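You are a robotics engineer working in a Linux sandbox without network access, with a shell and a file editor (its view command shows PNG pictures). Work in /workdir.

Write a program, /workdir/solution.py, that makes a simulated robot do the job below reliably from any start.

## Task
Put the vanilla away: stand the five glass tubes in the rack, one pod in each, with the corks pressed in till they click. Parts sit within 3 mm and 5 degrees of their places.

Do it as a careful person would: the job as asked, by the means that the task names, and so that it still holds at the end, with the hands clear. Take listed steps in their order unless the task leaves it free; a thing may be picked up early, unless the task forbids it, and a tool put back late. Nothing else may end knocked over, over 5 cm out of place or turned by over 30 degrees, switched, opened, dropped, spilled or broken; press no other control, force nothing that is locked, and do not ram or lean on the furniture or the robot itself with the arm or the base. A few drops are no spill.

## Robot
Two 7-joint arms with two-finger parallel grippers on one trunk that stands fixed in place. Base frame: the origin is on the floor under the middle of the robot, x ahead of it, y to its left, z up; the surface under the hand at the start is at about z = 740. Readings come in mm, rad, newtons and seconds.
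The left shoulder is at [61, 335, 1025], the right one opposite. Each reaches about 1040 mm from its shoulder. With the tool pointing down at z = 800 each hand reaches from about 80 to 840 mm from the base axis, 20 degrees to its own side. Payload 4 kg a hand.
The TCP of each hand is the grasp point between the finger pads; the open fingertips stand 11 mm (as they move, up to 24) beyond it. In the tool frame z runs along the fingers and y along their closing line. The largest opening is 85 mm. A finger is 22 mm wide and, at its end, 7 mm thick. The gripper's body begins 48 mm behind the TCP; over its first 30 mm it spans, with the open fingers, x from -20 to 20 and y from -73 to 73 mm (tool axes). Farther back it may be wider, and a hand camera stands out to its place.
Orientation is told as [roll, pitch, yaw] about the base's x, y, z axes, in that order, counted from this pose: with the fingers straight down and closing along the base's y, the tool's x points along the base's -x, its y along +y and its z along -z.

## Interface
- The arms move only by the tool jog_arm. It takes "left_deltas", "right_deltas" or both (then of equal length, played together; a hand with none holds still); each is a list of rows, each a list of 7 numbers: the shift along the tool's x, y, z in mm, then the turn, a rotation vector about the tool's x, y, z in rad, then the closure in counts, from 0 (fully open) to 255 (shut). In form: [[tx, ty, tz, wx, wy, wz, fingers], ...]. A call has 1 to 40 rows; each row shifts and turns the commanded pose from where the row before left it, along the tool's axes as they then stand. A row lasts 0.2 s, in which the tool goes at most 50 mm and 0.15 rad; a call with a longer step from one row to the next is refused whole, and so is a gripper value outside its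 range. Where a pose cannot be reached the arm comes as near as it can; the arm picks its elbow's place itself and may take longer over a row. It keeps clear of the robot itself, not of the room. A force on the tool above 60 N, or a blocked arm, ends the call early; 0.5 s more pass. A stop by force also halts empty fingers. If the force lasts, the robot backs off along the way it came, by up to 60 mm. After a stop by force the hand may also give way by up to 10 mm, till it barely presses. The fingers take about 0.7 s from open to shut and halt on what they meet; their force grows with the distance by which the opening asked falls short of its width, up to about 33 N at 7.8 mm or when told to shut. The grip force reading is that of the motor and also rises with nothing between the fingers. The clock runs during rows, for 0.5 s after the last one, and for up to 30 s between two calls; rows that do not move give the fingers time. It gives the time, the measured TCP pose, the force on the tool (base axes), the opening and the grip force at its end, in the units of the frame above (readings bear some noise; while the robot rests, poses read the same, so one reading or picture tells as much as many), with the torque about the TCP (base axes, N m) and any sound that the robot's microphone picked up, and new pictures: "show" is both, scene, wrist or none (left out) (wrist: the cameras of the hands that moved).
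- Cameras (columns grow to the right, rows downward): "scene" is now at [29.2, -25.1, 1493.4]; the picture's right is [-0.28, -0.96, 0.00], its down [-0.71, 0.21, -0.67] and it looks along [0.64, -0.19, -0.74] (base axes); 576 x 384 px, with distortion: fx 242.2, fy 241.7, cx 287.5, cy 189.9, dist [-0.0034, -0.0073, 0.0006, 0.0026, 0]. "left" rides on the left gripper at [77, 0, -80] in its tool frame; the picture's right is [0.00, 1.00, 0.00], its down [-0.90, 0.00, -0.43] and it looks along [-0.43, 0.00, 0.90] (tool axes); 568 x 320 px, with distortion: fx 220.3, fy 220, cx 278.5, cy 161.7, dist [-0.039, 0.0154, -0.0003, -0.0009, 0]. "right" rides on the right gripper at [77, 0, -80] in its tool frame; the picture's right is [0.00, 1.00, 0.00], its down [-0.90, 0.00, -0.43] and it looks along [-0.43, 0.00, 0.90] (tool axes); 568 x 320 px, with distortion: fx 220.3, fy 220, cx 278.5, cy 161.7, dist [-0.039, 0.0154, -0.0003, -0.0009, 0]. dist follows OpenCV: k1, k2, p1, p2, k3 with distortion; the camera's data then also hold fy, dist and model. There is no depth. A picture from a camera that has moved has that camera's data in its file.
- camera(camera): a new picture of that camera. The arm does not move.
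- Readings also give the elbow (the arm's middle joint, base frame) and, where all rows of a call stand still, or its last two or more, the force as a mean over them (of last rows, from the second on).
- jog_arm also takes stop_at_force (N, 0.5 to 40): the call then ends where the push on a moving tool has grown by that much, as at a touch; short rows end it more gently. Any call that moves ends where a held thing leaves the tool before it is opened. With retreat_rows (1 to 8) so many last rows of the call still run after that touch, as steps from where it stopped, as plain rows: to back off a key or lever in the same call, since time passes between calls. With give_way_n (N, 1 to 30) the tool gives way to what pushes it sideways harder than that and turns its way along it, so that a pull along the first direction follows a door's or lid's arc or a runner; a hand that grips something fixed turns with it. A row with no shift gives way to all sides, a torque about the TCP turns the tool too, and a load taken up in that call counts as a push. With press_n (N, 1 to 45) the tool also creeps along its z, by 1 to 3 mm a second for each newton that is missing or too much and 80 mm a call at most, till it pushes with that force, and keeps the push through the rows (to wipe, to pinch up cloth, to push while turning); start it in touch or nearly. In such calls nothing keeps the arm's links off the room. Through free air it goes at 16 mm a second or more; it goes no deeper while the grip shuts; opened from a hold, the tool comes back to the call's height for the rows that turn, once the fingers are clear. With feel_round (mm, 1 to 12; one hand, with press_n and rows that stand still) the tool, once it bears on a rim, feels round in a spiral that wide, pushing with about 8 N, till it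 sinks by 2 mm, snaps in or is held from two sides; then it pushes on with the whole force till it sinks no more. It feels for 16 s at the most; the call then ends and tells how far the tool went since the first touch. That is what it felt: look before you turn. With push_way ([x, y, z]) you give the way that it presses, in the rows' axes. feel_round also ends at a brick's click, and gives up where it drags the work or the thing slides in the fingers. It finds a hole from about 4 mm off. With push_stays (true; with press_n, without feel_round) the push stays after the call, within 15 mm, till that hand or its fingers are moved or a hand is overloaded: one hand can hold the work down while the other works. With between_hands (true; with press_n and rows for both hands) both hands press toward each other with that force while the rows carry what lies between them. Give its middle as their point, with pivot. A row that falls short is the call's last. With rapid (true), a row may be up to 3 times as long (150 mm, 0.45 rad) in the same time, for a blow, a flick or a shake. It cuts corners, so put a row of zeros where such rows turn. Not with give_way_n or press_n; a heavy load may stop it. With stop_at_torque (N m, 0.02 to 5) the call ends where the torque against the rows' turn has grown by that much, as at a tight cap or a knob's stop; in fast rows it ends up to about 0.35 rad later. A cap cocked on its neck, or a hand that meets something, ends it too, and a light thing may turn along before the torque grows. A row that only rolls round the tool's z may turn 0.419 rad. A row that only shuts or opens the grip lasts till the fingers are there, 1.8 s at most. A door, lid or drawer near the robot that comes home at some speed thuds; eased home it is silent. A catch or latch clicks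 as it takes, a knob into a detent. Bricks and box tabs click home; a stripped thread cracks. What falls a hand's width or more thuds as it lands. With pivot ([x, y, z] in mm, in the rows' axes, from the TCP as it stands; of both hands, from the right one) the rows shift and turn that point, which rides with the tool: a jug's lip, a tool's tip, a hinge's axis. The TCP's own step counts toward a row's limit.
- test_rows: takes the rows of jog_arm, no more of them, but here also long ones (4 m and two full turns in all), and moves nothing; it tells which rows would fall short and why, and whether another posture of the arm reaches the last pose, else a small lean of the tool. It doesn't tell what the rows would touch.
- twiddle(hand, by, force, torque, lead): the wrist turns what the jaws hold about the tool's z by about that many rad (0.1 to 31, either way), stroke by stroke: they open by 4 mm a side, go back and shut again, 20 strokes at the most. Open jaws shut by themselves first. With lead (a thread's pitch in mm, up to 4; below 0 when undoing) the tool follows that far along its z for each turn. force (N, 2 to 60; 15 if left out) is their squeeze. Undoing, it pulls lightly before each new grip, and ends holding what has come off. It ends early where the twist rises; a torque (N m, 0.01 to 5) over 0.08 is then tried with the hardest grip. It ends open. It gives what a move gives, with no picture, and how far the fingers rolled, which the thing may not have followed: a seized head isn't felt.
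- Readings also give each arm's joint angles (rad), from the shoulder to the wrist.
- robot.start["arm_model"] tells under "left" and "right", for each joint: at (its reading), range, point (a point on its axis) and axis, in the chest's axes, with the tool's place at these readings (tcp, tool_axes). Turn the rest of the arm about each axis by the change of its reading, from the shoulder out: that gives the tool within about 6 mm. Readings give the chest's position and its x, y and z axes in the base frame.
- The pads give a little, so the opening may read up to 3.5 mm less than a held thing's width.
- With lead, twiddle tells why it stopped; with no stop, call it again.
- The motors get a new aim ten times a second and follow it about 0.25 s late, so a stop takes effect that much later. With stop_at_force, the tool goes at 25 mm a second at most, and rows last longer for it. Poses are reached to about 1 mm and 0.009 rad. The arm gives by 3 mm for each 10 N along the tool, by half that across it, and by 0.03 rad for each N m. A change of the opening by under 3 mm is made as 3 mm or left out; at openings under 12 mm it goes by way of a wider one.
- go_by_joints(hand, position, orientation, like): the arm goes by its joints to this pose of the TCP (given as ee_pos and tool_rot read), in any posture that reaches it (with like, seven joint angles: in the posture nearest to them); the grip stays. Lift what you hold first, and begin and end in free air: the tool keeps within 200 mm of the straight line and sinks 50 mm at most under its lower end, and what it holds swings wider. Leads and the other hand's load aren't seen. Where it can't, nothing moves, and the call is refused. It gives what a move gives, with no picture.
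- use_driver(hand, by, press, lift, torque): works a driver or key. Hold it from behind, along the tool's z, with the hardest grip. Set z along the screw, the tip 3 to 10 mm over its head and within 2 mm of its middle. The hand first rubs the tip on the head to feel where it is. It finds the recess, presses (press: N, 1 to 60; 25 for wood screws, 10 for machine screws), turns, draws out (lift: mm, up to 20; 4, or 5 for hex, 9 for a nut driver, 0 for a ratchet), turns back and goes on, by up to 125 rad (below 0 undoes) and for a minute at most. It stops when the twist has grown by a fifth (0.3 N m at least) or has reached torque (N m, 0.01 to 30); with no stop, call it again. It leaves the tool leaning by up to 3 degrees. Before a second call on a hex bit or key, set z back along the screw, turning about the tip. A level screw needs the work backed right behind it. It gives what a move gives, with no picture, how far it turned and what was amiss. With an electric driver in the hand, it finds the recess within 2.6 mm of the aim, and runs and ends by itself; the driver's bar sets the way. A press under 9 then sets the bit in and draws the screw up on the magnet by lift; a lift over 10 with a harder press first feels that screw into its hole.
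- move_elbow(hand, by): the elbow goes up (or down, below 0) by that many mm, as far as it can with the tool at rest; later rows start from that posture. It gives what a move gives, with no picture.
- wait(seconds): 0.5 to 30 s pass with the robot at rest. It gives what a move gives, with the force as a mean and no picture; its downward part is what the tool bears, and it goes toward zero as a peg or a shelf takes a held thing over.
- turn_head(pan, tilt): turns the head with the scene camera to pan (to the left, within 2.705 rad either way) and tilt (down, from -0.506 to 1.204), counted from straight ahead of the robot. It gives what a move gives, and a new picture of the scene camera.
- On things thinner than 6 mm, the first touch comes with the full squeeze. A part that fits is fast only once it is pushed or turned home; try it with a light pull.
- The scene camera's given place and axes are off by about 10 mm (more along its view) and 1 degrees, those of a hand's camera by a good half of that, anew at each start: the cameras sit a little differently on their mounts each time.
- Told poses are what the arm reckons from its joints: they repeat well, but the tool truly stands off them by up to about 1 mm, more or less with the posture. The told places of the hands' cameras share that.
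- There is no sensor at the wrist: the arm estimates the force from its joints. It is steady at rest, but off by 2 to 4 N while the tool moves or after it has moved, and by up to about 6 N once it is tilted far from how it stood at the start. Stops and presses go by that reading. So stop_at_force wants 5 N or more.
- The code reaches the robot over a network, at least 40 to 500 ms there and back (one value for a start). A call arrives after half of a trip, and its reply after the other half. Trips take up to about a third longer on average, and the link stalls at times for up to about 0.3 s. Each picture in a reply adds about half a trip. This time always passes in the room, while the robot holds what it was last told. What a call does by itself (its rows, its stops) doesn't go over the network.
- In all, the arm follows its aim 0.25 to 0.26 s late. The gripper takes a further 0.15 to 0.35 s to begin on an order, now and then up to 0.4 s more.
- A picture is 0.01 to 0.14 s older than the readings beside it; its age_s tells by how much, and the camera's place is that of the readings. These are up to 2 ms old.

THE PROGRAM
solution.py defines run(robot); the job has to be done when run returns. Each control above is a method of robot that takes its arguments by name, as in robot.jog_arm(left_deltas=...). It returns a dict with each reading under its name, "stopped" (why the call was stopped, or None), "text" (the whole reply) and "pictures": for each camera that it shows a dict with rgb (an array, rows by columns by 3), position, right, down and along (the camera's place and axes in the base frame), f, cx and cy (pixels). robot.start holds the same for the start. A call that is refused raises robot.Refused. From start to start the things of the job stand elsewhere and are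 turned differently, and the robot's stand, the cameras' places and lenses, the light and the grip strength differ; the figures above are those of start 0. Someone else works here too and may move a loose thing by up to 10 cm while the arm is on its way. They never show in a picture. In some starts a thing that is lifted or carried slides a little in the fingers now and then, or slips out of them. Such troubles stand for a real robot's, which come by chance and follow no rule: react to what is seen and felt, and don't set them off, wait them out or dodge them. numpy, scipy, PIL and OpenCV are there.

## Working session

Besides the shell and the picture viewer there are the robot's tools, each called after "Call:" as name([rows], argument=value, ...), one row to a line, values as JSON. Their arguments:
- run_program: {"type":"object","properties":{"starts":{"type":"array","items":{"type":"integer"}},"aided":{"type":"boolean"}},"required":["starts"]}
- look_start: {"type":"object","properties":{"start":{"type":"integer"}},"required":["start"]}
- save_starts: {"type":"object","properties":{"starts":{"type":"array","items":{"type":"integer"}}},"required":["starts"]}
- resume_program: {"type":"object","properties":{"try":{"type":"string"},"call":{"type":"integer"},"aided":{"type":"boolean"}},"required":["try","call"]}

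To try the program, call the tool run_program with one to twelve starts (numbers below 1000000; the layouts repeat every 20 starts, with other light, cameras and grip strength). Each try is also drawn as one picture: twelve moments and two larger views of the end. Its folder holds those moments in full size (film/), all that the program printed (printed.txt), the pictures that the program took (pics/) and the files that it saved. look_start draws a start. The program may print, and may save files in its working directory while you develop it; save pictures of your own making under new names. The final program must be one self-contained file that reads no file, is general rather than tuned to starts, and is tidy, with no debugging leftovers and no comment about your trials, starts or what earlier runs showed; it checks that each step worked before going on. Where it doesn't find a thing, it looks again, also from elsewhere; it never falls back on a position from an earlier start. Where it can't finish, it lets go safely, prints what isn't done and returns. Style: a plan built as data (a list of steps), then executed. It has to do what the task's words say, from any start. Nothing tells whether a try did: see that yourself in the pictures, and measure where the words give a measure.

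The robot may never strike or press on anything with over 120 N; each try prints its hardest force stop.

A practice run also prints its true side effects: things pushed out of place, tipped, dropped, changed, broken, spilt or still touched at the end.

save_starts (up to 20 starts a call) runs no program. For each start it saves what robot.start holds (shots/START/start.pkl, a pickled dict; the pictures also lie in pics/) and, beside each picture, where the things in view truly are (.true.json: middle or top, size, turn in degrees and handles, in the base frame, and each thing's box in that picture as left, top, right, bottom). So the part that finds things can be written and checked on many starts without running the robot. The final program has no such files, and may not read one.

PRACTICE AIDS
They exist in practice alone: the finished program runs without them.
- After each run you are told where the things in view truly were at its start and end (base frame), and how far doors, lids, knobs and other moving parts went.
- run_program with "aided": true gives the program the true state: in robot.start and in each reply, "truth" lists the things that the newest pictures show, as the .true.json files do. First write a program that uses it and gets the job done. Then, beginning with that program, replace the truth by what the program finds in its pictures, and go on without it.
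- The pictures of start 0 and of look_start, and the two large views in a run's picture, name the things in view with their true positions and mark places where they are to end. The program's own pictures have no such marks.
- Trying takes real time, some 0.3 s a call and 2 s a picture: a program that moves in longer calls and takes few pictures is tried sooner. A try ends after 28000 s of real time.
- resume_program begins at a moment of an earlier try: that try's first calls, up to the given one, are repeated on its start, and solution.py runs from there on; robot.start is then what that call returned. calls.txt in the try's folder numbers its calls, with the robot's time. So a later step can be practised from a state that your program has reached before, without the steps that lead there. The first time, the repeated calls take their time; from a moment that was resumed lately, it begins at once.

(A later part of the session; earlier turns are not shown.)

```bash
cd /workdir; cat src/a_geometry.py src/b_things.py src/c_arm.py
```

```text
"""Stand five glass tubes in the rack, put a vanilla pod in each, and press the corks in till they click.

The hands' cameras are first calibrated on the rack and on the finger pads. Things are then found by fitting their
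outlines to the pictures' edges. Each part is looked at again from near before it is taken, and in the fingers before
it is lowered, by feel, into its place. Lengths are in mm, angles in degrees unless they are joints' or a row's.
"""
import math
import warnings
from contextlib import suppress
from dataclasses import dataclass, replace
from functools import cached_property, lru_cache
from itertools import product

import cv2
import numpy as np
from scipy.spatial.transform import Rotation

X, Y, UP = np.eye(3)
SIDES = ("left", "right")


class Setback(Exception):
    """A step did not work out; it may be tried again."""


class Lost(Setback):
    """Something is not where it was thought to be, so the table has to be surveyed again."""


# ---------------------------------------------------------------- geometry

def unit(v):
    v = np.asarray(v, float)
    return v / np.maximum(np.linalg.norm(v, axis=-1, keepdims=True), 1e-9)


def dist(a, b):
    return float(np.linalg.norm(np.subtract(a, b)))


def heading(deg):
    return np.array([math.cos(math.radians(deg)), math.sin(math.radians(deg)), 0.0])


def azimuth(v):
    return math.degrees(math.atan2(v[1], v[0]))


def angle(a, b):
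    return math.degrees(math.acos(np.clip(unit(a) @ unit(b), -1, 1)))


def spin(vector):
    """The rotation matrix of a rotation vector."""
    return cv2.Rodrigues(np.asarray(vector, float))[0]


def spin_of(matrix):
    return Rotation.from_matrix(matrix).as_rotvec()


def apart(A, B):
    """The angle in degrees between two orientations."""
    return math.degrees(np.linalg.norm(spin_of(A.T @ B)))


def turn(axis, deg):
    return spin(unit(axis) * math.radians(deg))


def at_height(p, z):
    return np.array([p[0], p[1], z], float)


def tool_axes(az, tilt=0.0, roll=0.0):
    """Fingers leaning `tilt` from straight down toward `az`; at no roll the camera is on that side."""
    t, h = math.radians(tilt), heading(az)
    z, x = h * math.sin(t) - UP * math.cos(t), h * math.cos(t) + UP * math.sin(t)
    return np.column_stack([x, np.cross(z, x), z]) @ turn(UP, roll)


# ---------------------------------------------------------------- the things (mm)

TABLE, BOARD = 740.0, 750.0
HOLE_PITCH, RACK_TOP, MOUTH = 48.0, 88.0, 178.0
HALF_LENGTH = {"tube": 80.0, "pod": 67.0, "cork": 13.5}
RADIUS = {"tube": 11.7, "pod": 4.0, "cork": 13.3}
BOW = {"tube": 0.0, "pod": 3.4, "cork": 0.0}
FLATNESS = {"tube": 1.0, "pod": 0.6, "cork": 1.0}

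# A part's outline as (place along the axis, radius), and the rings round it that show as edges.
PROFILE = {"tube": ((-80, 8.5), (-76, 11.9), (0, 12.0), (80, 12.2)),
           "pod": ((-67, 1.2), (-60, 2.2), (-50, 3.5), (-30, 4.3), (30, 4.3), (50, 3.5), (60, 2.2), (67, 1.2)),
           "cork": ((-13.5, 8.3), (-10, 9.3), (-2.5, 9.6), (-2.4, 13.3), (11, 13.3), (13.5, 12.1))}
RINGS = {"tube": ((-80, 8.5), (34, 12.4), (48.6, 12.4), (80, 12.0)),
         "pod": ((-67, 1.2), (67, 1.2)),
         "cork": ((-13.5, 8.3), (-2.4, 13.3), (13.5, 12.1))}

# A fixture's boxes as (middle, half size); its x points away from the robot. The first ones show as edges.
BOXES = {"rack": (((0, 0, 83.5), (22, 135, 4.5)), ((0, 0, 9), (45, 135, 9)), ((0, 0, 21), (22, 135, 3)),
                  ((0, 129, 48.5), (22, 6, 30.5)), ((0, -129, 48.5), (22, 6, 30.5))),
         "table": (((0, 0, -50), (350, 600, 50)),),
         "tray": (((0, 0, 5), (104, 137, 5)),),
         "board": (((0, 0, 5), (129, 130, 5)), ((85, 0, 16), (4, 118, 6)), ((-3, 0, 16), (4, 118, 6))),
         "card": (((0, 0, 1), (0, 212, 0)), ((90, 0, 30), (90, 220, 30)), ((110, 0, 90), (70, 220, 30)),
                  ((130, 0, 190), (50, 220, 70)))}
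EDGED_BOXES = {"rack": 2, "table": 1, "tray": 1, "board": 3, "card": 1}


def solid_gap(excess):
    return np.linalg.norm(np.maximum(excess, 0), axis=-1) + np.minimum(excess.max(axis=-1), 0)


def line_edge(a, b, pitch):
    """Points along a straight edge, each with its tangent."""
    n = max(1, round(dist(a, b) / pitch))
    points = a + np.outer((np.arange(n) + 0.5) / n, np.subtract(b, a))
    return np.stack([points, np.tile(unit(np.subtract(b, a)), (n, 1))], 1)


def ring_edge(centre, radius, u, v, n):
    a = np.arange(n)[:, None] * 2 * math.pi / n
    return np.stack([centre + radius * (np.cos(a) * u + np.sin(a) * v), np.cos(a) * v - np.sin(a) * u], 1)


@lru_cache(maxsize=None)
def fixture_edges(kind):
    edges = []
    for middle, half in BOXES[kind][:EDGED_BOXES[kind]]:
        for axis, signs in product(range(3), product((1, -1), repeat=2)):
            ends = [middle + np.insert(signs, axis, end) * np.array(half, float) for end in (-1, 1)]
            edges += [line_edge(*ends, 6.0)] if half[axis] else []
    if kind == "rack":
        edges += [ring_edge([0, k * HOLE_PITCH, RACK_TOP], 14.5, *np.eye(3)[:2], 20) for k in range(-2, 3)]
    return np.vstack(edges)


@dataclass(eq=False)
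class Fixture:
    """The rack, tray, board or card; `centre` is the middle of its foot, `normal` the azimuth of its x."""
    kind: str
    centre: np.ndarray
    normal: float

    def axes(self):
        return turn(UP, self.normal)

    def hole(self, k, height=RACK_TOP):
        """A point on the axis of the rack's hole k, counted from the right."""
        return self.centre + self.axes() @ [0, (k - 2) * HOLE_PITCH, height]

    def shifted(self, x):
        return Fixture(self.kind, self.centre + x[:3], self.normal + x[5])

    def toward(self, other, share):
        return self.shifted(share * np.r_[other.centre - self.centre, 0, 0, other.normal - self.normal])

    def gap(self, points):
        local = (points - self.centre) @ self.axes()
        return np.min([solid_gap(np.abs(local - middle) - half) for middle, half in BOXES[self.kind]], 0)

    def edges(self, eye):
        return fixture_edges(self.kind) @ self.axes().T + [self.centre, np.zeros(3)]

    def face(self):
        """The height of the edges that mark it out from above."""
        middle, half = BOXES[self.kind][0]
        return self.centre[2] + middle[2] + half[2]


@dataclass(eq=False)
class Part:
    """A tube, pod or cork. `axis` points to the end that belongs on top, `side` is where a pod's ends bend to."""
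    kind: str
    centre: np.ndarray
    axis: np.ndarray
    side: np.ndarray

    @classmethod
    def resting(cls, kind, centre, az=0.0, tilt=0.0):
        return cls(kind, np.array(centre, float), turn(heading(az + 90), tilt) @ UP, heading(az + 90))

    def along(self, s):
        bow = BOW[self.kind] * (np.square(s) / HALF_LENGTH[self.kind] ** 2 - 0.1)
        return self.centre + np.multiply.outer(s, self.axis) + np.multiply.outer(bow, self.side)

    @property
    def az(self):
        return azimuth(self.side) - 90

    @property
    def lying(self):
        return abs(self.axis[2]) < 0.8

    @property
    def foot(self):
        return self.along(-HALF_LENGTH[self.kind])

    @property
    def top(self):
        return self.along(HALF_LENGTH[self.kind])

    def from_tool(self, p, R):
        return Part(self.kind, p + R @ self.centre, R @ self.axis, R @ self.side)

    def to_tool(self, p, R):
        return self.from_tool(-R.T @ p, R.T)

    def shifted(self, x):
        """Moved by x[:3] mm and turned about its middle by x[3:] degrees."""
        R = spin(np.radians(x[3:]))
        return Part(self.kind, self.centre + x[:3], R @ self.axis, R @ self.side)

    def pivoted(self, s, R):
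        """Turned by R about the place s on its axis."""
        pivot = self.along(s)
        return self.from_tool(pivot - R @ pivot, R)

    def section(self):
        """The half axes of its cross-section at radius 1."""
        return np.array([self.side, np.cross(self.axis, self.side) * FLATNESS[self.kind]])

    def gap(self, points):
        s = (points - self.centre) @ self.axis
        across = np.linalg.norm((points - self.along(s)) @ np.linalg.pinv(self.section()), axis=-1)
        return solid_gap(np.stack([across - np.interp(s, *zip(*PROFILE[self.kind])),
                                   np.abs(s) - HALF_LENGTH[self.kind]], -1))

    def cloud(self):
        half, ring = HALF_LENGTH[self.kind], ring_edge(0, RADIUS[self.kind], *self.section(), 4)[:, 0]
        return (self.along(np.linspace(-half, half, 9))[:, None] + ring).reshape(-1, 3)

    def edges(self, eye):
        """Its two flanks as seen from the eye, and its rings."""
        half, (places, radii) = HALF_LENGTH[self.kind], zip(*PROFILE[self.kind])
        section = self.section()
        u, v = section @ (eye - self.centre) / [1, FLATNESS[self.kind] ** 2]
        facing, spread = math.atan2(v, u), math.acos(RADIUS[self.kind] / max(math.hypot(u, v), 15.0))
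        s = np.linspace(1.5 - half, half - 2.5, 9 if half < 20 else 28)[:, None] + [0, 0.01]
        edges = []
        for a in (facing + spread, facing - spread):
            pair = self.along(s) + np.interp(s, places, radii)[..., None] * ([math.cos(a), math.sin(a)] @ section)
            edges.append(np.stack([pair[:, 0], unit(pair[:, 1] - pair[:, 0])], 1))
        for place, radius in RINGS[self.kind]:
            edges.append(ring_edge(self.along(place), radius, *section, max(8, 4 * math.ceil(radius / 2))))
        return np.vstack(edges)

    def face(self):
        """The height of the edges that mark it out from above."""
        return self.centre[2] + HALF_LENGTH[self.kind] * (abs(self.axis[2]) > 0.9)


@dataclass(eq=False)
class Limb:
    """A rod with round ends that stands for a piece of an arm."""
    start: np.ndarray
    end: np.ndarray
    radius: float

    def gap(self, points):
        span = self.end - self.start
        s = np.clip((points - self.start) @ span / (span @ span), 0, 1)
        return np.linalg.norm(points - self.start - s[..., None] * span, axis=-1) - self.radius


# ---------------------------------------------------------------- the arms

TOOL_AT_REST = np.diag([-1.0, 1.0, -1.0])
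MIRROR = {"left": np.eye(3), "right": np.diag([1.0, -1.0, 1.0])}
OUTWARD = {"left": 1, "right": -1}
SHOULDER = np.array([60.0, 330.0, 1025.0])
UPPER_ARM, FOREARM, HAND = 421.0, 314.0, 310.0
REACH = (275.0, 722.0)
JOINT_LIMITS = np.array([2.9, 2.1, 2.9, 2.45, 2.7, 1.92, 2.8])
FULL_OPENING, FINGERTIP, PINCH = 85.0, 23.5, 14.0
TOUCH, PUSH = 7.0, 9.0


def arm_frames(side, q):
    """TCP, tool axes, elbow and wrist for these joint angles."""
    y = np.array([0.0, 1.0, 0.0])
    R = spin(-q[0] * UP) @ spin(q[1] * y) @ spin(q[2] * UP)
    elbow = SHOULDER + UPPER_ARM * R[:, 2]
    R = R @ spin(q[3] * y)
    wrist = elbow + FOREARM * R[:, 2]
    R = R @ spin(q[4] * UP) @ spin(q[5] * y) @ spin((q[6] + math.pi) * UP)
    M = MIRROR[side]
    return M @ (wrist + HAND * R[:, 2]), M @ R @ M, M @ elbow, M @ wrist


def posture(side, p, R):
    """Comfortable joint angles for a pose, with the elbow up and out; None if there are none."""
    def twist(a, b, about):
        return math.atan2(np.cross(a, b) @ about, a @ b)

    M = MIRROR[side]
    p, R = M @ p, M @ R @ M
    z = R[:, 2]
    wrist = p - z * HAND
    span, line = dist(wrist, SHOULDER), unit(wrist - SHOULDER)
    if not REACH[0] - 1 <= span <= REACH[1] + 1:
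        return None
    along = (UPPER_ARM ** 2 - FOREARM ** 2 + span ** 2) / (2 * span)
    up = unit(UP - line * line[2]) * math.sqrt(UPPER_ARM ** 2 - along ** 2)
    for swivel in (30, 45, 15, 60):
        elbow = SHOULDER + line * along + turn(line, -swivel) @ up
        upper, fore = unit(elbow - SHOULDER), unit(wrist - elbow)
        hinge2, hinge4 = unit(np.cross(UP, upper)), unit(np.cross(upper, fore))
        options = []
        for bend in (1, -1):
            hinge6 = bend * unit(np.cross(fore, z))
            q = np.array([-math.atan2(upper[1], upper[0]), math.acos(upper[2]), twist(hinge2, hinge4, upper),
                          math.acos(upper @ fore), twist(hinge4, hinge6, fore),
                          bend * math.radians(angle(fore, z)), twist(hinge6, -R[:, 1], z)])
            if np.all(np.abs(q) < JOINT_LIMITS):
                options.append(q)
        if options:
            return min(options, key=lambda q: 2 * q[4] ** 2 + q[6] ** 2)
    return None


def within_reach(side, p, R):
    """The place p, moved level toward or away from the shoulder as far as the arm's reach asks."""
    offset = p - R[:, 2] * HAND - MIRROR[side] @ SHOULDER
    level = np.linalg.norm(offset[:2])
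    limits = np.sqrt(np.maximum(np.square(REACH) - offset[2] ** 2, 0))
    return p + at_height(offset, 0) * (np.clip(level, *limits) / level - 1)


def shift_joints(side, q, p):
    """Joint angles like q that put the TCP at p; only shoulder and elbow change."""
    q = q.copy()
    for _ in range(15):
        here = arm_frames(side, q)[0]
        if dist(here, p) < 1:
            break
        J = np.column_stack([arm_frames(side, q + 1e-3 * step)[0] - here for step in np.eye(7)[:4]]) * 1e3
        q[:4] += np.clip(np.linalg.solve(J.T @ J + 2000 * np.eye(4), J.T @ (p - here)), -0.2, 0.2)
    return q


def straight(start, end, step):
    """Poses along a straight move, without the first."""
    (p0, R0), (p1, R1) = start, end
    w = spin_of(R0.T @ R1)
    n = max(1, math.ceil(max(dist(p0, p1) / step, np.linalg.norm(w) / 0.13)))
    return [(p0 + (p1 - p0) * i / n, R0 @ spin(w * i / n)) for i in range(1, n + 1)]


@lru_cache(maxsize=None)
def hand_cloud(opening):
    """Points on the surface of a hand with its camera, in the tool frame."""
    def block(x, y, z, pitch=11.0):
        grids = [np.linspace(a, b, 1 + math.ceil(abs(b - a) / pitch)) for a, b in (x, y, z)]
        points = np.stack(np.meshgrid(*grids), -1).reshape(-1, 3)
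        return points[((points == points.min(0)) | (points == points.max(0))).any(1)]

    w = opening / 2
    link = np.linspace([0, w + 31, -25], [0, 62 + w / 6, -72], 6)
    finger = np.vstack([block((-11, 11), (w, w + 7), (12, FINGERTIP)), block((-11, 11), (w, w + 11), (-15, 12)),
                        block((-14, 14), (w, w + 31), (-35, -20), 14), link + [8, 0, 0], link - [8, 0, 0]])
    wrist = [heading(a) * (38 if z > -140 else 46) + UP * z for a in range(0, 360, 24) for z in range(-310, -90, 21)]
    return np.vstack([finger, finger * [1, -1, 1], block((-20, 20), (-42, 42), (-100, -48), 16), wrist,
                      block((62, 100), (-18, 18), (-122, -86), 14), block((45, 87), (-48, 48), (-178, -148), 16),
                      block((-57, -35), (-20, 20), (-127, -86), 14)])


def clearances(poses, cloud, obstacles):
    """For each pose, the least gap between a cloud of points that rides with it and the obstacles."""
    points = np.array([p + cloud @ R.T for p, R in poses]).reshape(-1, len(cloud), 3)
    return np.min([np.full(len(poses), math.inf)] + [thing.gap(points).min(-1) for thing in obstacles], 0)


def clearance(poses, cloud, obstacles):
    return clearances(poses, cloud, obstacles).min(initial=math.inf)


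class Arm:
    """One arm. It keeps track of the commanded pose, which the rows of jog_arm build on."""

    def __init__(self, robot, side):
        self.robot, self.side, self.reply = robot, side, robot.start
        self.aim, self.opening = self.pose(), FULL_OPENING
        self.held, self.mount, self.heard = None, np.zeros(6), ""

    def read(self, name):
        return np.array(self.reply[f"{self.side}_{name}"], float)

    def pose(self):
        return self.read("ee_pos"), Rotation.from_euler("xyz", self.read("tool_rot")).as_matrix() @ TOOL_AT_REST

    def is_at(self, p, R, mm, degrees):
        return dist(self.pose()[0], p) < mm and apart(self.pose()[1], R) < degrees

    def cloud(self, opening=None):
        if self.held is None:
            return hand_cloud(round(self.opening if opening is None else opening))
        return np.vstack([hand_cloud(round(2 * RADIUS[self.held.kind])), self.held.cloud()])

    def limbs(self):
        p, R = self.pose()
        wrist = p - R[:, 2] * HAND
        spread = R[:, 1] * max(28.0, float(self.read("width")) / 2)
        limbs = [Limb(self.read("elbow"), wrist, 52), Limb(wrist, p - R[:, 2] * 110, 48),
                 Limb(p + R @ [-35, 0, -105], p + R @ [78, 0, -105], 30),
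                 Limb(p + R @ [65, -28, -163], p + R @ [65, 28, -163], 28),
                 Limb(p - R[:, 2] * 60 + spread, p - R[:, 2] * 60 - spread, 40),
                 Limb(p - R[:, 2] * 60, p + R[:, 2] * 5, 24)]
        return limbs + ([self.held.from_tool(p, R)] if self.held else [])

    def take_reply(self, reply, aim=None):
        """Note where a move to `aim`, or one that found its own way, has left the arm. Tells if it ended at a touch."""
        self.reply, stopped = reply, reply["stopped"] or ""
        self.heard += str(reply.get("heard") or "")
        touched = aim is not None and "row's line" in stopped
        if touched:
            way = unit(aim[0] - self.aim[0])
            self.aim = self.aim[0] + way * (way @ (self.pose()[0] - self.aim[0])), aim[1]
        else:
            self.aim = aim if aim is not None and not stopped and self.is_at(*aim, 3, 1.5) else self.pose()
        if self.held and self.read("width") < RADIUS[self.held.kind] / 2:
            kind, self.held = self.held.kind, None
            raise Lost(f"the {kind} slipped out of the {self.side} hand")
        if stopped and aim is not None and not touched:
            raise Lost(stopped)
        return touched

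    def jog(self, steps, **options):
        closure = round(255 * (1 - self.opening / FULL_OPENING))
        return self.robot.jog_arm(**{f"{self.side}_deltas": [[*step, closure] for step in steps]}, **options)

    def follow(self, poses, **options):
        """Go through the poses, a row each, till the arm falls short or meets a touch that is asked for."""
        while poses:
            poses = straight(self.aim, poses[0], 48.0) + poses[1:]
            chunk, poses = poses[:40], poses[40:]
            steps = [np.r_[R0.T @ (p1 - p0), spin_of(R0.T @ R1)].tolist()
                     for (p0, R0), (p1, R1) in zip([self.aim, *chunk], chunk)]
            if self.take_reply(self.jog(steps, **options), chunk[-1]) or not self.is_at(*chunk[-1], 12, 5):
                break

    def by_joints(self, p, R, q):
        """Take the posture q at this pose, or a little higher if the robot finds no way there."""
        with warnings.catch_warnings():
            warnings.simplefilter("ignore")  # a level tool has no unique roll and yaw
            angles = Rotation.from_matrix(R @ TOOL_AT_REST).as_euler("xyz").tolist()
        for place in (p + UP * z for z in (0, 7, 14, 21, 28)):
            with suppress(self.robot.Refused):
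                reply = self.robot.go_by_joints(hand=self.side, position=place.tolist(), orientation=angles,
                                                like=q.tolist())
                self.take_reply(reply, (place, R))
                break

    def shift(self, offset):
        self.follow(straight(self.aim, (self.aim[0] + offset, self.aim[1]), 30.0))

    def steer(self, p, R):
        """Go to a pose nearby, and make up for what the arm misses it by."""
        for _ in range(4):
            self.follow(straight(self.aim, (p, R), 20.0) + [(p, R)])
            if self.is_at(p, R, 0.8, 0.6) or not self.is_at(p, R, 12, 5):
                break
            self.aim = self.pose()
        if not self.is_at(p, R, 2.5, 2):
            raise Setback(f"the {self.side} arm does not reach its pose")

    def feel_down(self, drop, step=8.0):
        """Go down till a touch, by `drop` at the most. Tells how much of that was left."""
        bottom = self.pose()[0][2] - drop
        self.follow(straight(self.aim, (self.aim[0] - UP * drop, self.aim[1]), step), stop_at_force=TOUCH)
        return self.pose()[0][2] - bottom

    def push_down(self, rows, **options):
        """Push down lightly for so many rows. Tells how far the hand sank."""
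        p, R = self.pose()
        self.take_reply(self.jog([[0] * 6] * rows, press_n=PUSH, push_way=(R.T @ -UP).tolist(), **options))
        return p[2] - self.pose()[0][2]

    def grip(self, opening):
        self.opening = opening
        self.follow([self.aim])
        return float(self.read("width"))

    def look(self):
        self.follow([self.aim])
        picture = self.robot.camera(camera=self.side)["pictures"][self.side]
        return View(picture, self.side, self.pose(), float(self.read("width")), self.mount)

    def swing(self, p, R, q):
        """Stages (place, axes, joint angles) by which the joints turn evenly to q while the TCP goes straight to p."""
        p0, q0 = self.aim[0], self.read("joint angles")
        shares = np.linspace(0, 1, 1 + math.ceil(np.abs(q - q0).max() / 0.6))[1:-1]
        stages = [shift_joints(self.side, q0 + (q - q0) * t, p0 + (p - p0) * t) for t in shares]
        return [(*arm_frames(self.side, stage)[:2], stage) for stage in stages] + [(p, R, q)]

    def is_awkward(self, p, R, droop):
        """Whether the arm has missed this pose, or holds it with the elbow far from a comfortable place."""
        joints, q = self.read("joint angles"), posture(self.side, p, R)
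        return not (self.is_at(p, R, 12, 5) and 0 < joints[1] < q[1] + droop and abs(joints[2] - q[2]) < 2 * droop)

    def sweep(self, p, R, height):
        """A way to the pose that rises to `height`, crosses while the wrist's joints turn evenly, and sinks."""
        (p0, R0), side = self.aim, self.side
        start = (within_reach(side, at_height(p0, max(p0[2], height)), R0), R0)
        end = (within_reach(side, at_height(p, max(p[2], height)), R), R)
        q0, q1 = shift_joints(side, self.read("joint angles"), start[0]), posture(side, *end)
        if q1 is None:
            return None
        if apart(R0, R) < 40 and np.abs(q1 - q0)[4:].max() < 1.5:
            cross = straight(start, end, 45.0)
        else:
            w0, w1 = (spin_of(arm_frames(side, q)[1].T @ axes) for q, axes in ((q0, R0), (q1, R)))
            cross = [start]
            for t in np.linspace(0, 1, 9)[1:]:
                place = start[0] + (end[0] - start[0]) * t
                axes = arm_frames(side, shift_joints(side, q0 + (q1 - q0) * t, place))[1]
                cross.append((place, axes @ spin(w0 + (w1 - w0) * t)))
            cross = evenly(cross)
        rise = straight(self.aim, start, 45.0) if dist(p0, start[0]) > 1 else []
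        sink = straight(end, (p, R), 40.0) if dist(p, end[0]) > 1 else []
        return rise, cross, sink


def evenly(corners):
    """Rows of even length through a list of poses, without the first."""
    legs = list(zip(corners, corners[1:]))
    cost = np.cumsum([0] + [max(dist(a[0], b[0]) / 45, np.linalg.norm(spin_of(a[1].T @ b[1])) / 0.13, 1e-6)
                            for a, b in legs])
    poses = []
    for s in np.linspace(0, cost[-1], math.ceil(cost[-1]) + 1)[1:]:
        i = min(int(np.searchsorted(cost, s)), len(legs)) - 1
        ((p0, R0), (p1, R1)), t = legs[i], (s - cost[i]) / (cost[i + 1] - cost[i])
        poses.append((p0 + (p1 - p0) * t, R0 @ spin(spin_of(R0.T @ R1) * t)))
    return poses
```

```bash
cd /workdir; cat src/d_view.py src/e_find.py
```

```text
# ---------------------------------------------------------------- pictures and edges

OPPONENT = np.array([[1, 1, 1], [4, -4, 0], [0, 4, -4]], np.float32) / 3
CAMERA_PLACE = np.array([77.0, 0.0, -80.3])
CAMERA_AXES = np.array([[0, 1, 0], [-0.9025, 0, -0.4307], [-0.4307, 0, 0.9025]]).T


def faint(brightness):
    """The slope in grey levels per pixel at which an edge counts half."""
    return 1.2 + 0.02 * brightness


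def edginess(colour):
    """Each pixel's edge direction as a vector at twice the angle, of length 0 (flat) to 1 (clear edge)."""
    gx, gy = (cv2.Sobel(colour, cv2.CV_32F, *order, scale=1 / 8) for order in ((1, 0), (0, 1)))
    xx, xy, yy = (cv2.GaussianBlur(np.einsum("ijk,ijk->ij", a, b), (0, 0), 0.6)
                  for a, b in ((gx, gx), (gx, gy), (gy, gy)))
    slope = np.sqrt(xx + yy) + 1e-3
    crest = np.maximum(slope - cv2.GaussianBlur(slope, (0, 0), 2.0), 0)
    strength = crest / (crest + 0.25 * faint(colour[..., 0]) + 0.05 * slope)
    return np.dstack([xx - yy, 2 * xy]) * (strength / slope ** 2)[..., None]


def doubled(normals):
    return np.stack([normals[..., 0] ** 2 - normals[..., 1] ** 2, 2 * normals[..., 0] * normals[..., 1]], -1)


def lookup(image, pixels):
    """The image's values at any array of pixels."""
    flat = pixels.reshape(-1, 2).astype(np.float32)
    rows = np.resize(flat, (len(flat) // 256 + 1, 256, 2))
    values = cv2.remap(image, rows, None, cv2.INTER_LINEAR)
    return values.reshape(-1, *image.shape[2:])[:len(flat)].reshape(*pixels.shape[:-1], *image.shape[2:])


class View:
    """A hand camera's picture, freed of distortion, with the tool's pose and opening at the time."""

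    def __init__(self, picture, side, pose, opening, mount):
        self.K = np.array([[picture["f"], 0, picture["cx"]], [0, picture["fy"], picture["cy"]], [0, 0, 1]])
        self.size = picture["rgb"].shape[1::-1]
        maps = cv2.initUndistortRectifyMap(self.K, np.array(picture["dist"]), None, self.K, self.size, cv2.CV_32FC1)
        self.rgb = cv2.remap(picture["rgb"], *maps, cv2.INTER_CUBIC).astype(np.float32)
        self.colour = cv2.GaussianBlur(self.rgb @ OPPONENT.T, (0, 0), 0.7)
        self.sharp = edginess(self.colour)
        self.soft = cv2.GaussianBlur(self.sharp, (0, 0), 1.0)
        self.side, self.pose, self.opening = side, pose, opening
        self.remount(mount)

    def remount(self, mount):
        """Set the camera off its nominal place by a shift (mm) and a turn (degrees) in its own axes."""
        p, R = self.pose
        self.eye = p + R @ (CAMERA_PLACE + CAMERA_AXES @ mount[:3])
        self.axes = R @ CAMERA_AXES @ spin(np.radians(mount[3:]))
        self.__dict__.pop("free", None)

    def project(self, points):
        local = (points - self.eye) @ (self.axes @ self.K.T)
        return local[..., :2] / np.maximum(local[..., 2:], 1.0)

    def trace(self, edges):
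        """Pixels and unit normals of edge points."""
        pixels = self.project(edges[..., 0, :])
        way = unit(self.project(edges[..., 0, :] + 0.1 * edges[..., 1, :]) - pixels)
        return pixels, way[..., ::-1] * [1, -1]

    @cached_property
    def free(self):
        """1 where the picture shows the room, 0 at its border and on the hand's own fingers."""
        mask = np.zeros(self.size[::-1], np.float32)
        mask[4:-4, 4:-4] = 1
        (p, R), w = self.pose, self.opening / 2
        tip = FINGERTIP + 1 - 12 * (self.opening / FULL_OPENING) ** 3
        pad = list(product((-12, 12), (w, w + 8), (tip, tip - 40)))
        knuckle = list(product((-15, 15), (w + 3, w + 18), (tip - 22, tip - 60)))
        link = list(product((-15, 15), (w + 3, w + 33), (tip - 46,))) + list(product((-19, 19), (8, 75), (-70,)))
        for corners, sign in product((pad, knuckle, link), (1, -1)):
            pixels = self.project(p + np.multiply(corners, [1, sign, 1]) @ R.T)
            cv2.fillConvexPoly(mask, cv2.convexHull(np.round(pixels).astype(np.int32)), 0)
        return mask

    @cached_property
    def tint(self):
        """The colours as logarithms against the table's, which is the brightest large patch of a warm colour."""
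        logs = np.log(np.maximum(self.rgb, 0) + 6)
        warm = logs[(logs[..., 0] - logs[..., 2] > 0.25) & (self.free > 0)]
        return logs - (np.median(warm[warm.sum(1) >= np.median(warm.sum(1))], 0) if len(warm) else logs.mean((0, 1)))

    def sees(self, points, solids=()):
        """Which points lie in the picture with neither the fingers nor the solids in front of them."""
        seen = lookup(self.free, self.project(points)) > 0.5
        steps = np.r_[0.002, 0.005, np.linspace(0.1, 0.97, 40) ** 2]
        rays = points[seen, None] + (self.eye - points[seen])[:, None] * steps[:, None]
        for solid in solids:
            clear = solid.gap(rays).min(-1) > -0.2
            seen[seen], rays = clear, rays[clear]
        return seen

    def support(self, edges):
        """How well the picture bears out each edge point, from -1 to 1."""
        pixels, normals = self.trace(edges)
        return (lookup(self.sharp, pixels) * doubled(normals)).sum(-1)

    def nearest_edges(self, pixels, normals, reach):
        """For each point, the offset along its normal to the likeliest edge, and a weight for it."""
        offsets = np.arange(-math.ceil(2 * reach) - 1, math.ceil(2 * reach) + 1.1, 0.5)
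        line = pixels[:, None] + offsets[:, None] * normals[:, None]
        aside = normals[:, None, ::-1] * [1, -1]
        profile = sum(lookup(self.colour, line + s * aside) for s in (-1.5, 0, 1.5)) / 3
        slope = np.linalg.norm(np.gradient(profile, 0.5, axis=1), axis=-1)
        before, here, after = slope[:, :-2], slope[:, 1:-1], slope[:, 2:]
        peak = (here > before) & (here >= after)
        place = offsets[1:-1] + 0.25 * (after - before) / np.maximum(2 * here - before - after, 1e-6) * peak
        weight = peak * here ** 2 / (here ** 2 + (2 * faint(profile[:, 1:-1, 0])) ** 2)
        weight *= np.exp(-0.5 * (place / reach) ** 2)
        best = np.arange(len(pixels)), weight.argmax(1)
        return place[best], weight[best]


def align(views, edges_for, spread, reaches=(2, 2, 1.2, 1.2, 0.8, 0.8)):
    """The parameters for which the edges, one array for each view, lie best on the pictures' edges.

    They start at zero and are held near it according to `spread`.
    """
    def traced(x):
        return [view.trace(edges) for view, edges in zip(views, edges_for(x))]

    x, stiffness = np.zeros(len(spread)), np.diag(1 / np.square(spread, dtype=float))
    for reach in reaches:
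        nudged = [np.vstack([pixels for pixels, _ in traced(x + 0.01 * step)]) for step in np.eye(len(x))]
        now = traced(x)
        pixels, normals = (np.vstack(part) for part in zip(*now))
        offset, weight = np.hstack([view.nearest_edges(*trace, reach) for view, trace in zip(views, now)])
        J = np.column_stack([((moved - pixels) * normals).sum(1) / 0.01 for moved in nudged])
        base = weight
        for _ in range(4):
            step = np.linalg.solve(J.T * weight @ J + stiffness, J.T * weight @ offset - stiffness @ x)
            weight = base / (1 + ((J @ step - offset) / (0.6 * reach)) ** 2)
        x = x + step
    edges_for(x)
    return x


# ---------------------------------------------------------------- finding things

MAP_CORNER, MAP_CELLS, MAP_PITCH = np.array([280.0, -760.0]), (360, 760), 2.0
MARKS = {"tube": ((38, 41, 44, 47), (-7, -3, 0, 3, 7)), "pod": (tuple(range(-56, 57, 4)), (0,)),
         "cork": ((-6, 0, 6), (-7, 0, 7))}


def steepness(eye, points):
    """How much a look from the eye counts for these points: most from straight above and from near."""
    offset = eye - points
    distance = np.linalg.norm(offset, axis=-1)
    return np.maximum(offset[..., 2] / distance - 0.5, 0) ** 2 * 1200 / distance


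def map_cells(z):
    x, y = np.meshgrid(*(MAP_CORNER[i] + MAP_PITCH * np.arange(MAP_CELLS[i]) for i in range(2)))
    return np.dstack([x, y, np.full_like(x, z)]).astype(np.float32)


def top_map(views, z):
    """The views laid together at height z: their edges, and their colours as logarithms against the table's."""
    cells, total, weights = map_cells(z), 0.0, 0.002
    for view in views:
        pixels = view.project(cells).astype(np.float32)
        colour, tint, free = (cv2.remap(image, pixels, None, cv2.INTER_LINEAR)
                              for image in (view.colour, view.tint, view.free))
        weight = (cv2.erode(free, np.ones((3, 3))) * steepness(view.eye, cells))[..., None].astype(np.float32)
        total, weights = total + weight * np.dstack([edginess(colour), tint]), weights + weight
    return np.split(cv2.GaussianBlur(total / weights, (0, 0), 0.6), [2], axis=-1)


def likeness(kind, tint):
    """From 0 to 1, how much each cell looks like a tube's label, a pod, a cork, or the middle of the tray or board."""
    light, redness, blueness = tint.mean(-1), tint[..., 0] - tint[..., 1], tint[..., 2] - tint[..., 1]
    if kind in ("tray", "board"):
        cue = -light / 0.4 if kind == "tray" else (blueness - redness) / 0.5
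        return np.clip(cv2.blur(cue, (81, 101)), 0.3, 1) ** 2
    if kind == "pod":
        return np.clip(cv2.morphologyEx(light, cv2.MORPH_BLACKHAT, np.ones((9, 9))) / 0.5, 0, 1)
    if kind == "tube":
        return np.clip(cv2.morphologyEx(tint[..., 2], cv2.MORPH_TOPHAT, np.ones((17, 17))) / 0.9, 0, 1)
    wooden = np.clip(2 - np.hypot(redness - 0.03, blueness / 2) / 0.08, 0, 1) * np.clip(4 * light + 3, 0, 1)
    rosy = tint[..., 0] + 2 * redness
    nearby = cv2.GaussianBlur(wooden * rosy, (0, 0), 25) / (cv2.GaussianBlur(wooden, (0, 0), 25) + 1e-3)
    disc = cv2.getStructuringElement(cv2.MORPH_ELLIPSE, (17, 17))
    standing_out = cv2.morphologyEx(nearby + wooden * (rosy - nearby), cv2.MORPH_TOPHAT, disc)
    return wooden * np.clip(standing_out / 0.15, 0, 1)


def correlate(field, offsets, values):
    """For each cell, the mean product of the values and the field at these offsets from it."""
    cells = np.round(offsets[:, :2] / MAP_PITCH).astype(int)
    half = np.abs(cells).max(0)
    pattern = np.zeros((*(2 * half[::-1] + 1), field.shape[2]), np.float32)
    np.add.at(pattern, tuple((cells + half).T[::-1]), values / len(cells))
    return sum(cv2.filter2D(field[..., c], -1, pattern[..., c], borderType=cv2.BORDER_CONSTANT)
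               for c in range(field.shape[2]))


def proposals(views, shapes, count, spacing, allowed=1.0):
    """The places where one of the shapes, each given at the origin, matches the views best, with their matches."""
    kind = shapes[0].kind
    maps = {z: top_map(views, z) for z in {round(shape.face()) for shape in shapes}}
    looks = {z: likeness(kind, tint)[..., None] for z, (_, tint) in maps.items() if kind in MARKS}
    best, which = np.zeros(MAP_CELLS[::-1]), np.zeros(MAP_CELLS[::-1], int)
    for i, shape in enumerate(shapes):
        z, edges = round(shape.face()), shape.edges(shape.centre + UP * 1e4)
        edges = edges[(np.abs(edges[:, 0, 2] - z) < 7) & (np.abs(edges[:, 1, 2]) < 0.8)]
        match = allowed * correlate(maps[z][0], edges[:, 0], -doubled(unit(edges[:, 1, :2])))
        if looks:
            places, aside = MARKS[kind]
            marks = shape.along(np.array(places))[:, None] + np.outer(aside, shape.side)
            match *= correlate(looks[z], marks.reshape(-1, 3), np.ones((1, 1)))
        which[match > best], best = i, np.maximum(best, match)
    found = []
    for _ in range(count):
        row, column = np.unravel_index(best.argmax(), best.shape)
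        place = MAP_CORNER + MAP_PITCH * np.array([column, row])
        found.append((float(best[row, column]), shapes[which[row, column]].shifted(np.r_[place, 0, 0, 0, 0])))
        cv2.circle(best, (int(column), int(row)), round(spacing / MAP_PITCH), 0.0, -1)
    return found


def sightings(thing, views, solids=()):
    """The views that show enough of the thing, each with a mask of the edge points in sight."""
    masks = [view.sees(thing.edges(view.eye)[:, 0], [thing, *solids]) for view in views]
    return [(view, mask) for view, mask in zip(views, masks) if mask.sum() >= 14]


def supports(thing, sights):
    return np.hstack([[]] + [view.support(thing.edges(view.eye)[mask]) for view, mask in sights])


def nudge(thing, sights, offsets):
    """The thing, moved by the offset that brings its edges nearest to those in the pictures."""
    total = np.zeros(len(offsets))
    for view, mask in sights:
        edges = thing.edges(view.eye)[mask]
        field = lookup(view.soft, view.project(edges[:, 0] + offsets[:, None]))
        total += ((field * doubled(view.trace(edges)[1])).sum(-1) - 0.06).sum(-1)
    return total.max(), thing.shifted(np.r_[offsets[total.argmax()], 0, 0, 0])


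def grid(*axes):
    """Offsets for (direction, reach, step) along each of the axes."""
    offsets = np.zeros((1, 3))
    for way, reach, step in axes:
        offsets = (offsets[:, None] + np.outer(np.arange(-reach, reach + 0.01, step), way)).reshape(-1, 3)
    return offsets


def fit(thing, sights, spread, basis=np.eye(6)):
    """The thing, aligned with the pictures' edges by the shifts and turns in `basis`."""
    def edges_for(x):
        moved = thing.shifted(x @ basis)
        return [moved.edges(view.eye)[mask] for view, mask in sights]

    return thing.shifted(align([view for view, _ in sights], edges_for, spread) @ basis) if sights else thing


def best_fit(rivals, views, solids, offsets, spread, basis=np.eye(6), favour=lambda thing: 0.0):
    """The rival that the views bear out best once it is aligned with them, and its mean support."""
    nudged = [nudge(rival, sightings(rival, views, solids), offsets) for rival in rivals]
    results = []
    for _, thing in sorted(nudged, key=lambda entry: -entry[0] - favour(entry[1]))[:4]:
        thing = fit(thing, sightings(thing, views, solids), spread, basis)
        support = supports(thing, sightings(thing, views, solids))
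        results.append(((support - 0.1).sum() + favour(thing), thing, float(support.sum() / (len(support) + 3))))
    return max(results, key=lambda entry: entry[0])[1:]


def darkness(view, place):
    """How dark the darkest narrow stripe is that runs up the clear glass of a tube from this place."""
    across, stripes = unit(np.cross(UP, view.eye - place)), []
    for lean in np.linspace(-0.08, 0.08, 5):
        window = place + UP * 12 + grid((UP + lean * across, 20, 2), (across, 16, 1))
        light = cv2.blur(lookup(view.tint, view.project(window)).mean(-1).reshape(21, -1), (3, 3))
        stripes.append(np.percentile(cv2.morphologyEx(light, cv2.MORPH_BLACKHAT, np.ones((1, 13))), 40, 0)[9:-9])
    return float(np.max(stripes))


def pad_edges(view):
    """The edges of the wide open finger pads, where they stood for this view."""
    lines = (((-11, 42.5, 5), (-11, 42.5, -24)), ((11, 43.85, 5), (11, 43.85, -25)), ((11, 48.95, 6), (11, 48.95, -25)),
             ((11, 44.5, 6.75), (11, 48, 6.75)), ((11, 44.5, -27.45), (11, 48, -27.45)),
             ((-8, 42.5, 10.05), (8, 42.5, 10.05)))
    p, R = view.pose
    edges = np.vstack([line_edge(*np.multiply(line, [1, sign, 1]), 1.2) for line in lines for sign in (1, -1)])
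    return edges @ R.T + [p, np.zeros(3)]


def rough_mount(views):
    """The shift of a camera for which the pads lie best on the edges that all its views have in common."""
    view, field = views[0], np.mean([view.soft for view in views], 0)
    edges, shifts = pad_edges(view)[::2], grid((X, 21, 0.75), (Y, 21, 0.75), (UP, 26, 2))
    pixels = view.project(edges[:, 0] - (shifts @ view.axes.T)[:, None])
    match = (lookup(field, pixels) * doubled(view.trace(edges)[1])).sum((1, 2))
    return np.r_[shifts[match.argmax()], 0, 0, 0]


def calibrate(views, rack, mount):
    """One camera's mount and the rack's place for which the rack and the pads lie right in all the views.

    Starts from rough values of both, and also gives the mean support of the rack or the pads, whichever is worse.
    """
    masks = [view.sees(rack.edges(view.eye)[:, 0], [rack]) for view in views]
    pads = [pad_edges(view) for view in views]

    def moved(x):
        return rack.shifted([x[6], x[7], 0, 0, 0, x[8]])

    def edges_for(x):
        for view in views:
            view.remount(mount + x[:6])
        return [np.vstack([moved(x).edges(view.eye)[mask], pad]) for view, mask, pad in zip(views, masks, pads)]

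    def support(x):
        values = [np.split(view.support(edges), [mask.sum()]) for view, edges, mask in zip(views, edges_for(x), masks)]
        return min(np.hstack(group).mean() for group in zip(*values))

    spread, reaches = [3, 3, 3, 1, 1, 1, 10, 10, 3], (8, 6, 5, 4, 3, 3, 2, 2, 1.2, 1.2, 0.8, 0.8)
    x = max((align(views, edges_for, spread, reaches[first:]) for first in (0, 3, 5)), key=support)
    return mount + x[:6], moved(x), support(x)
```

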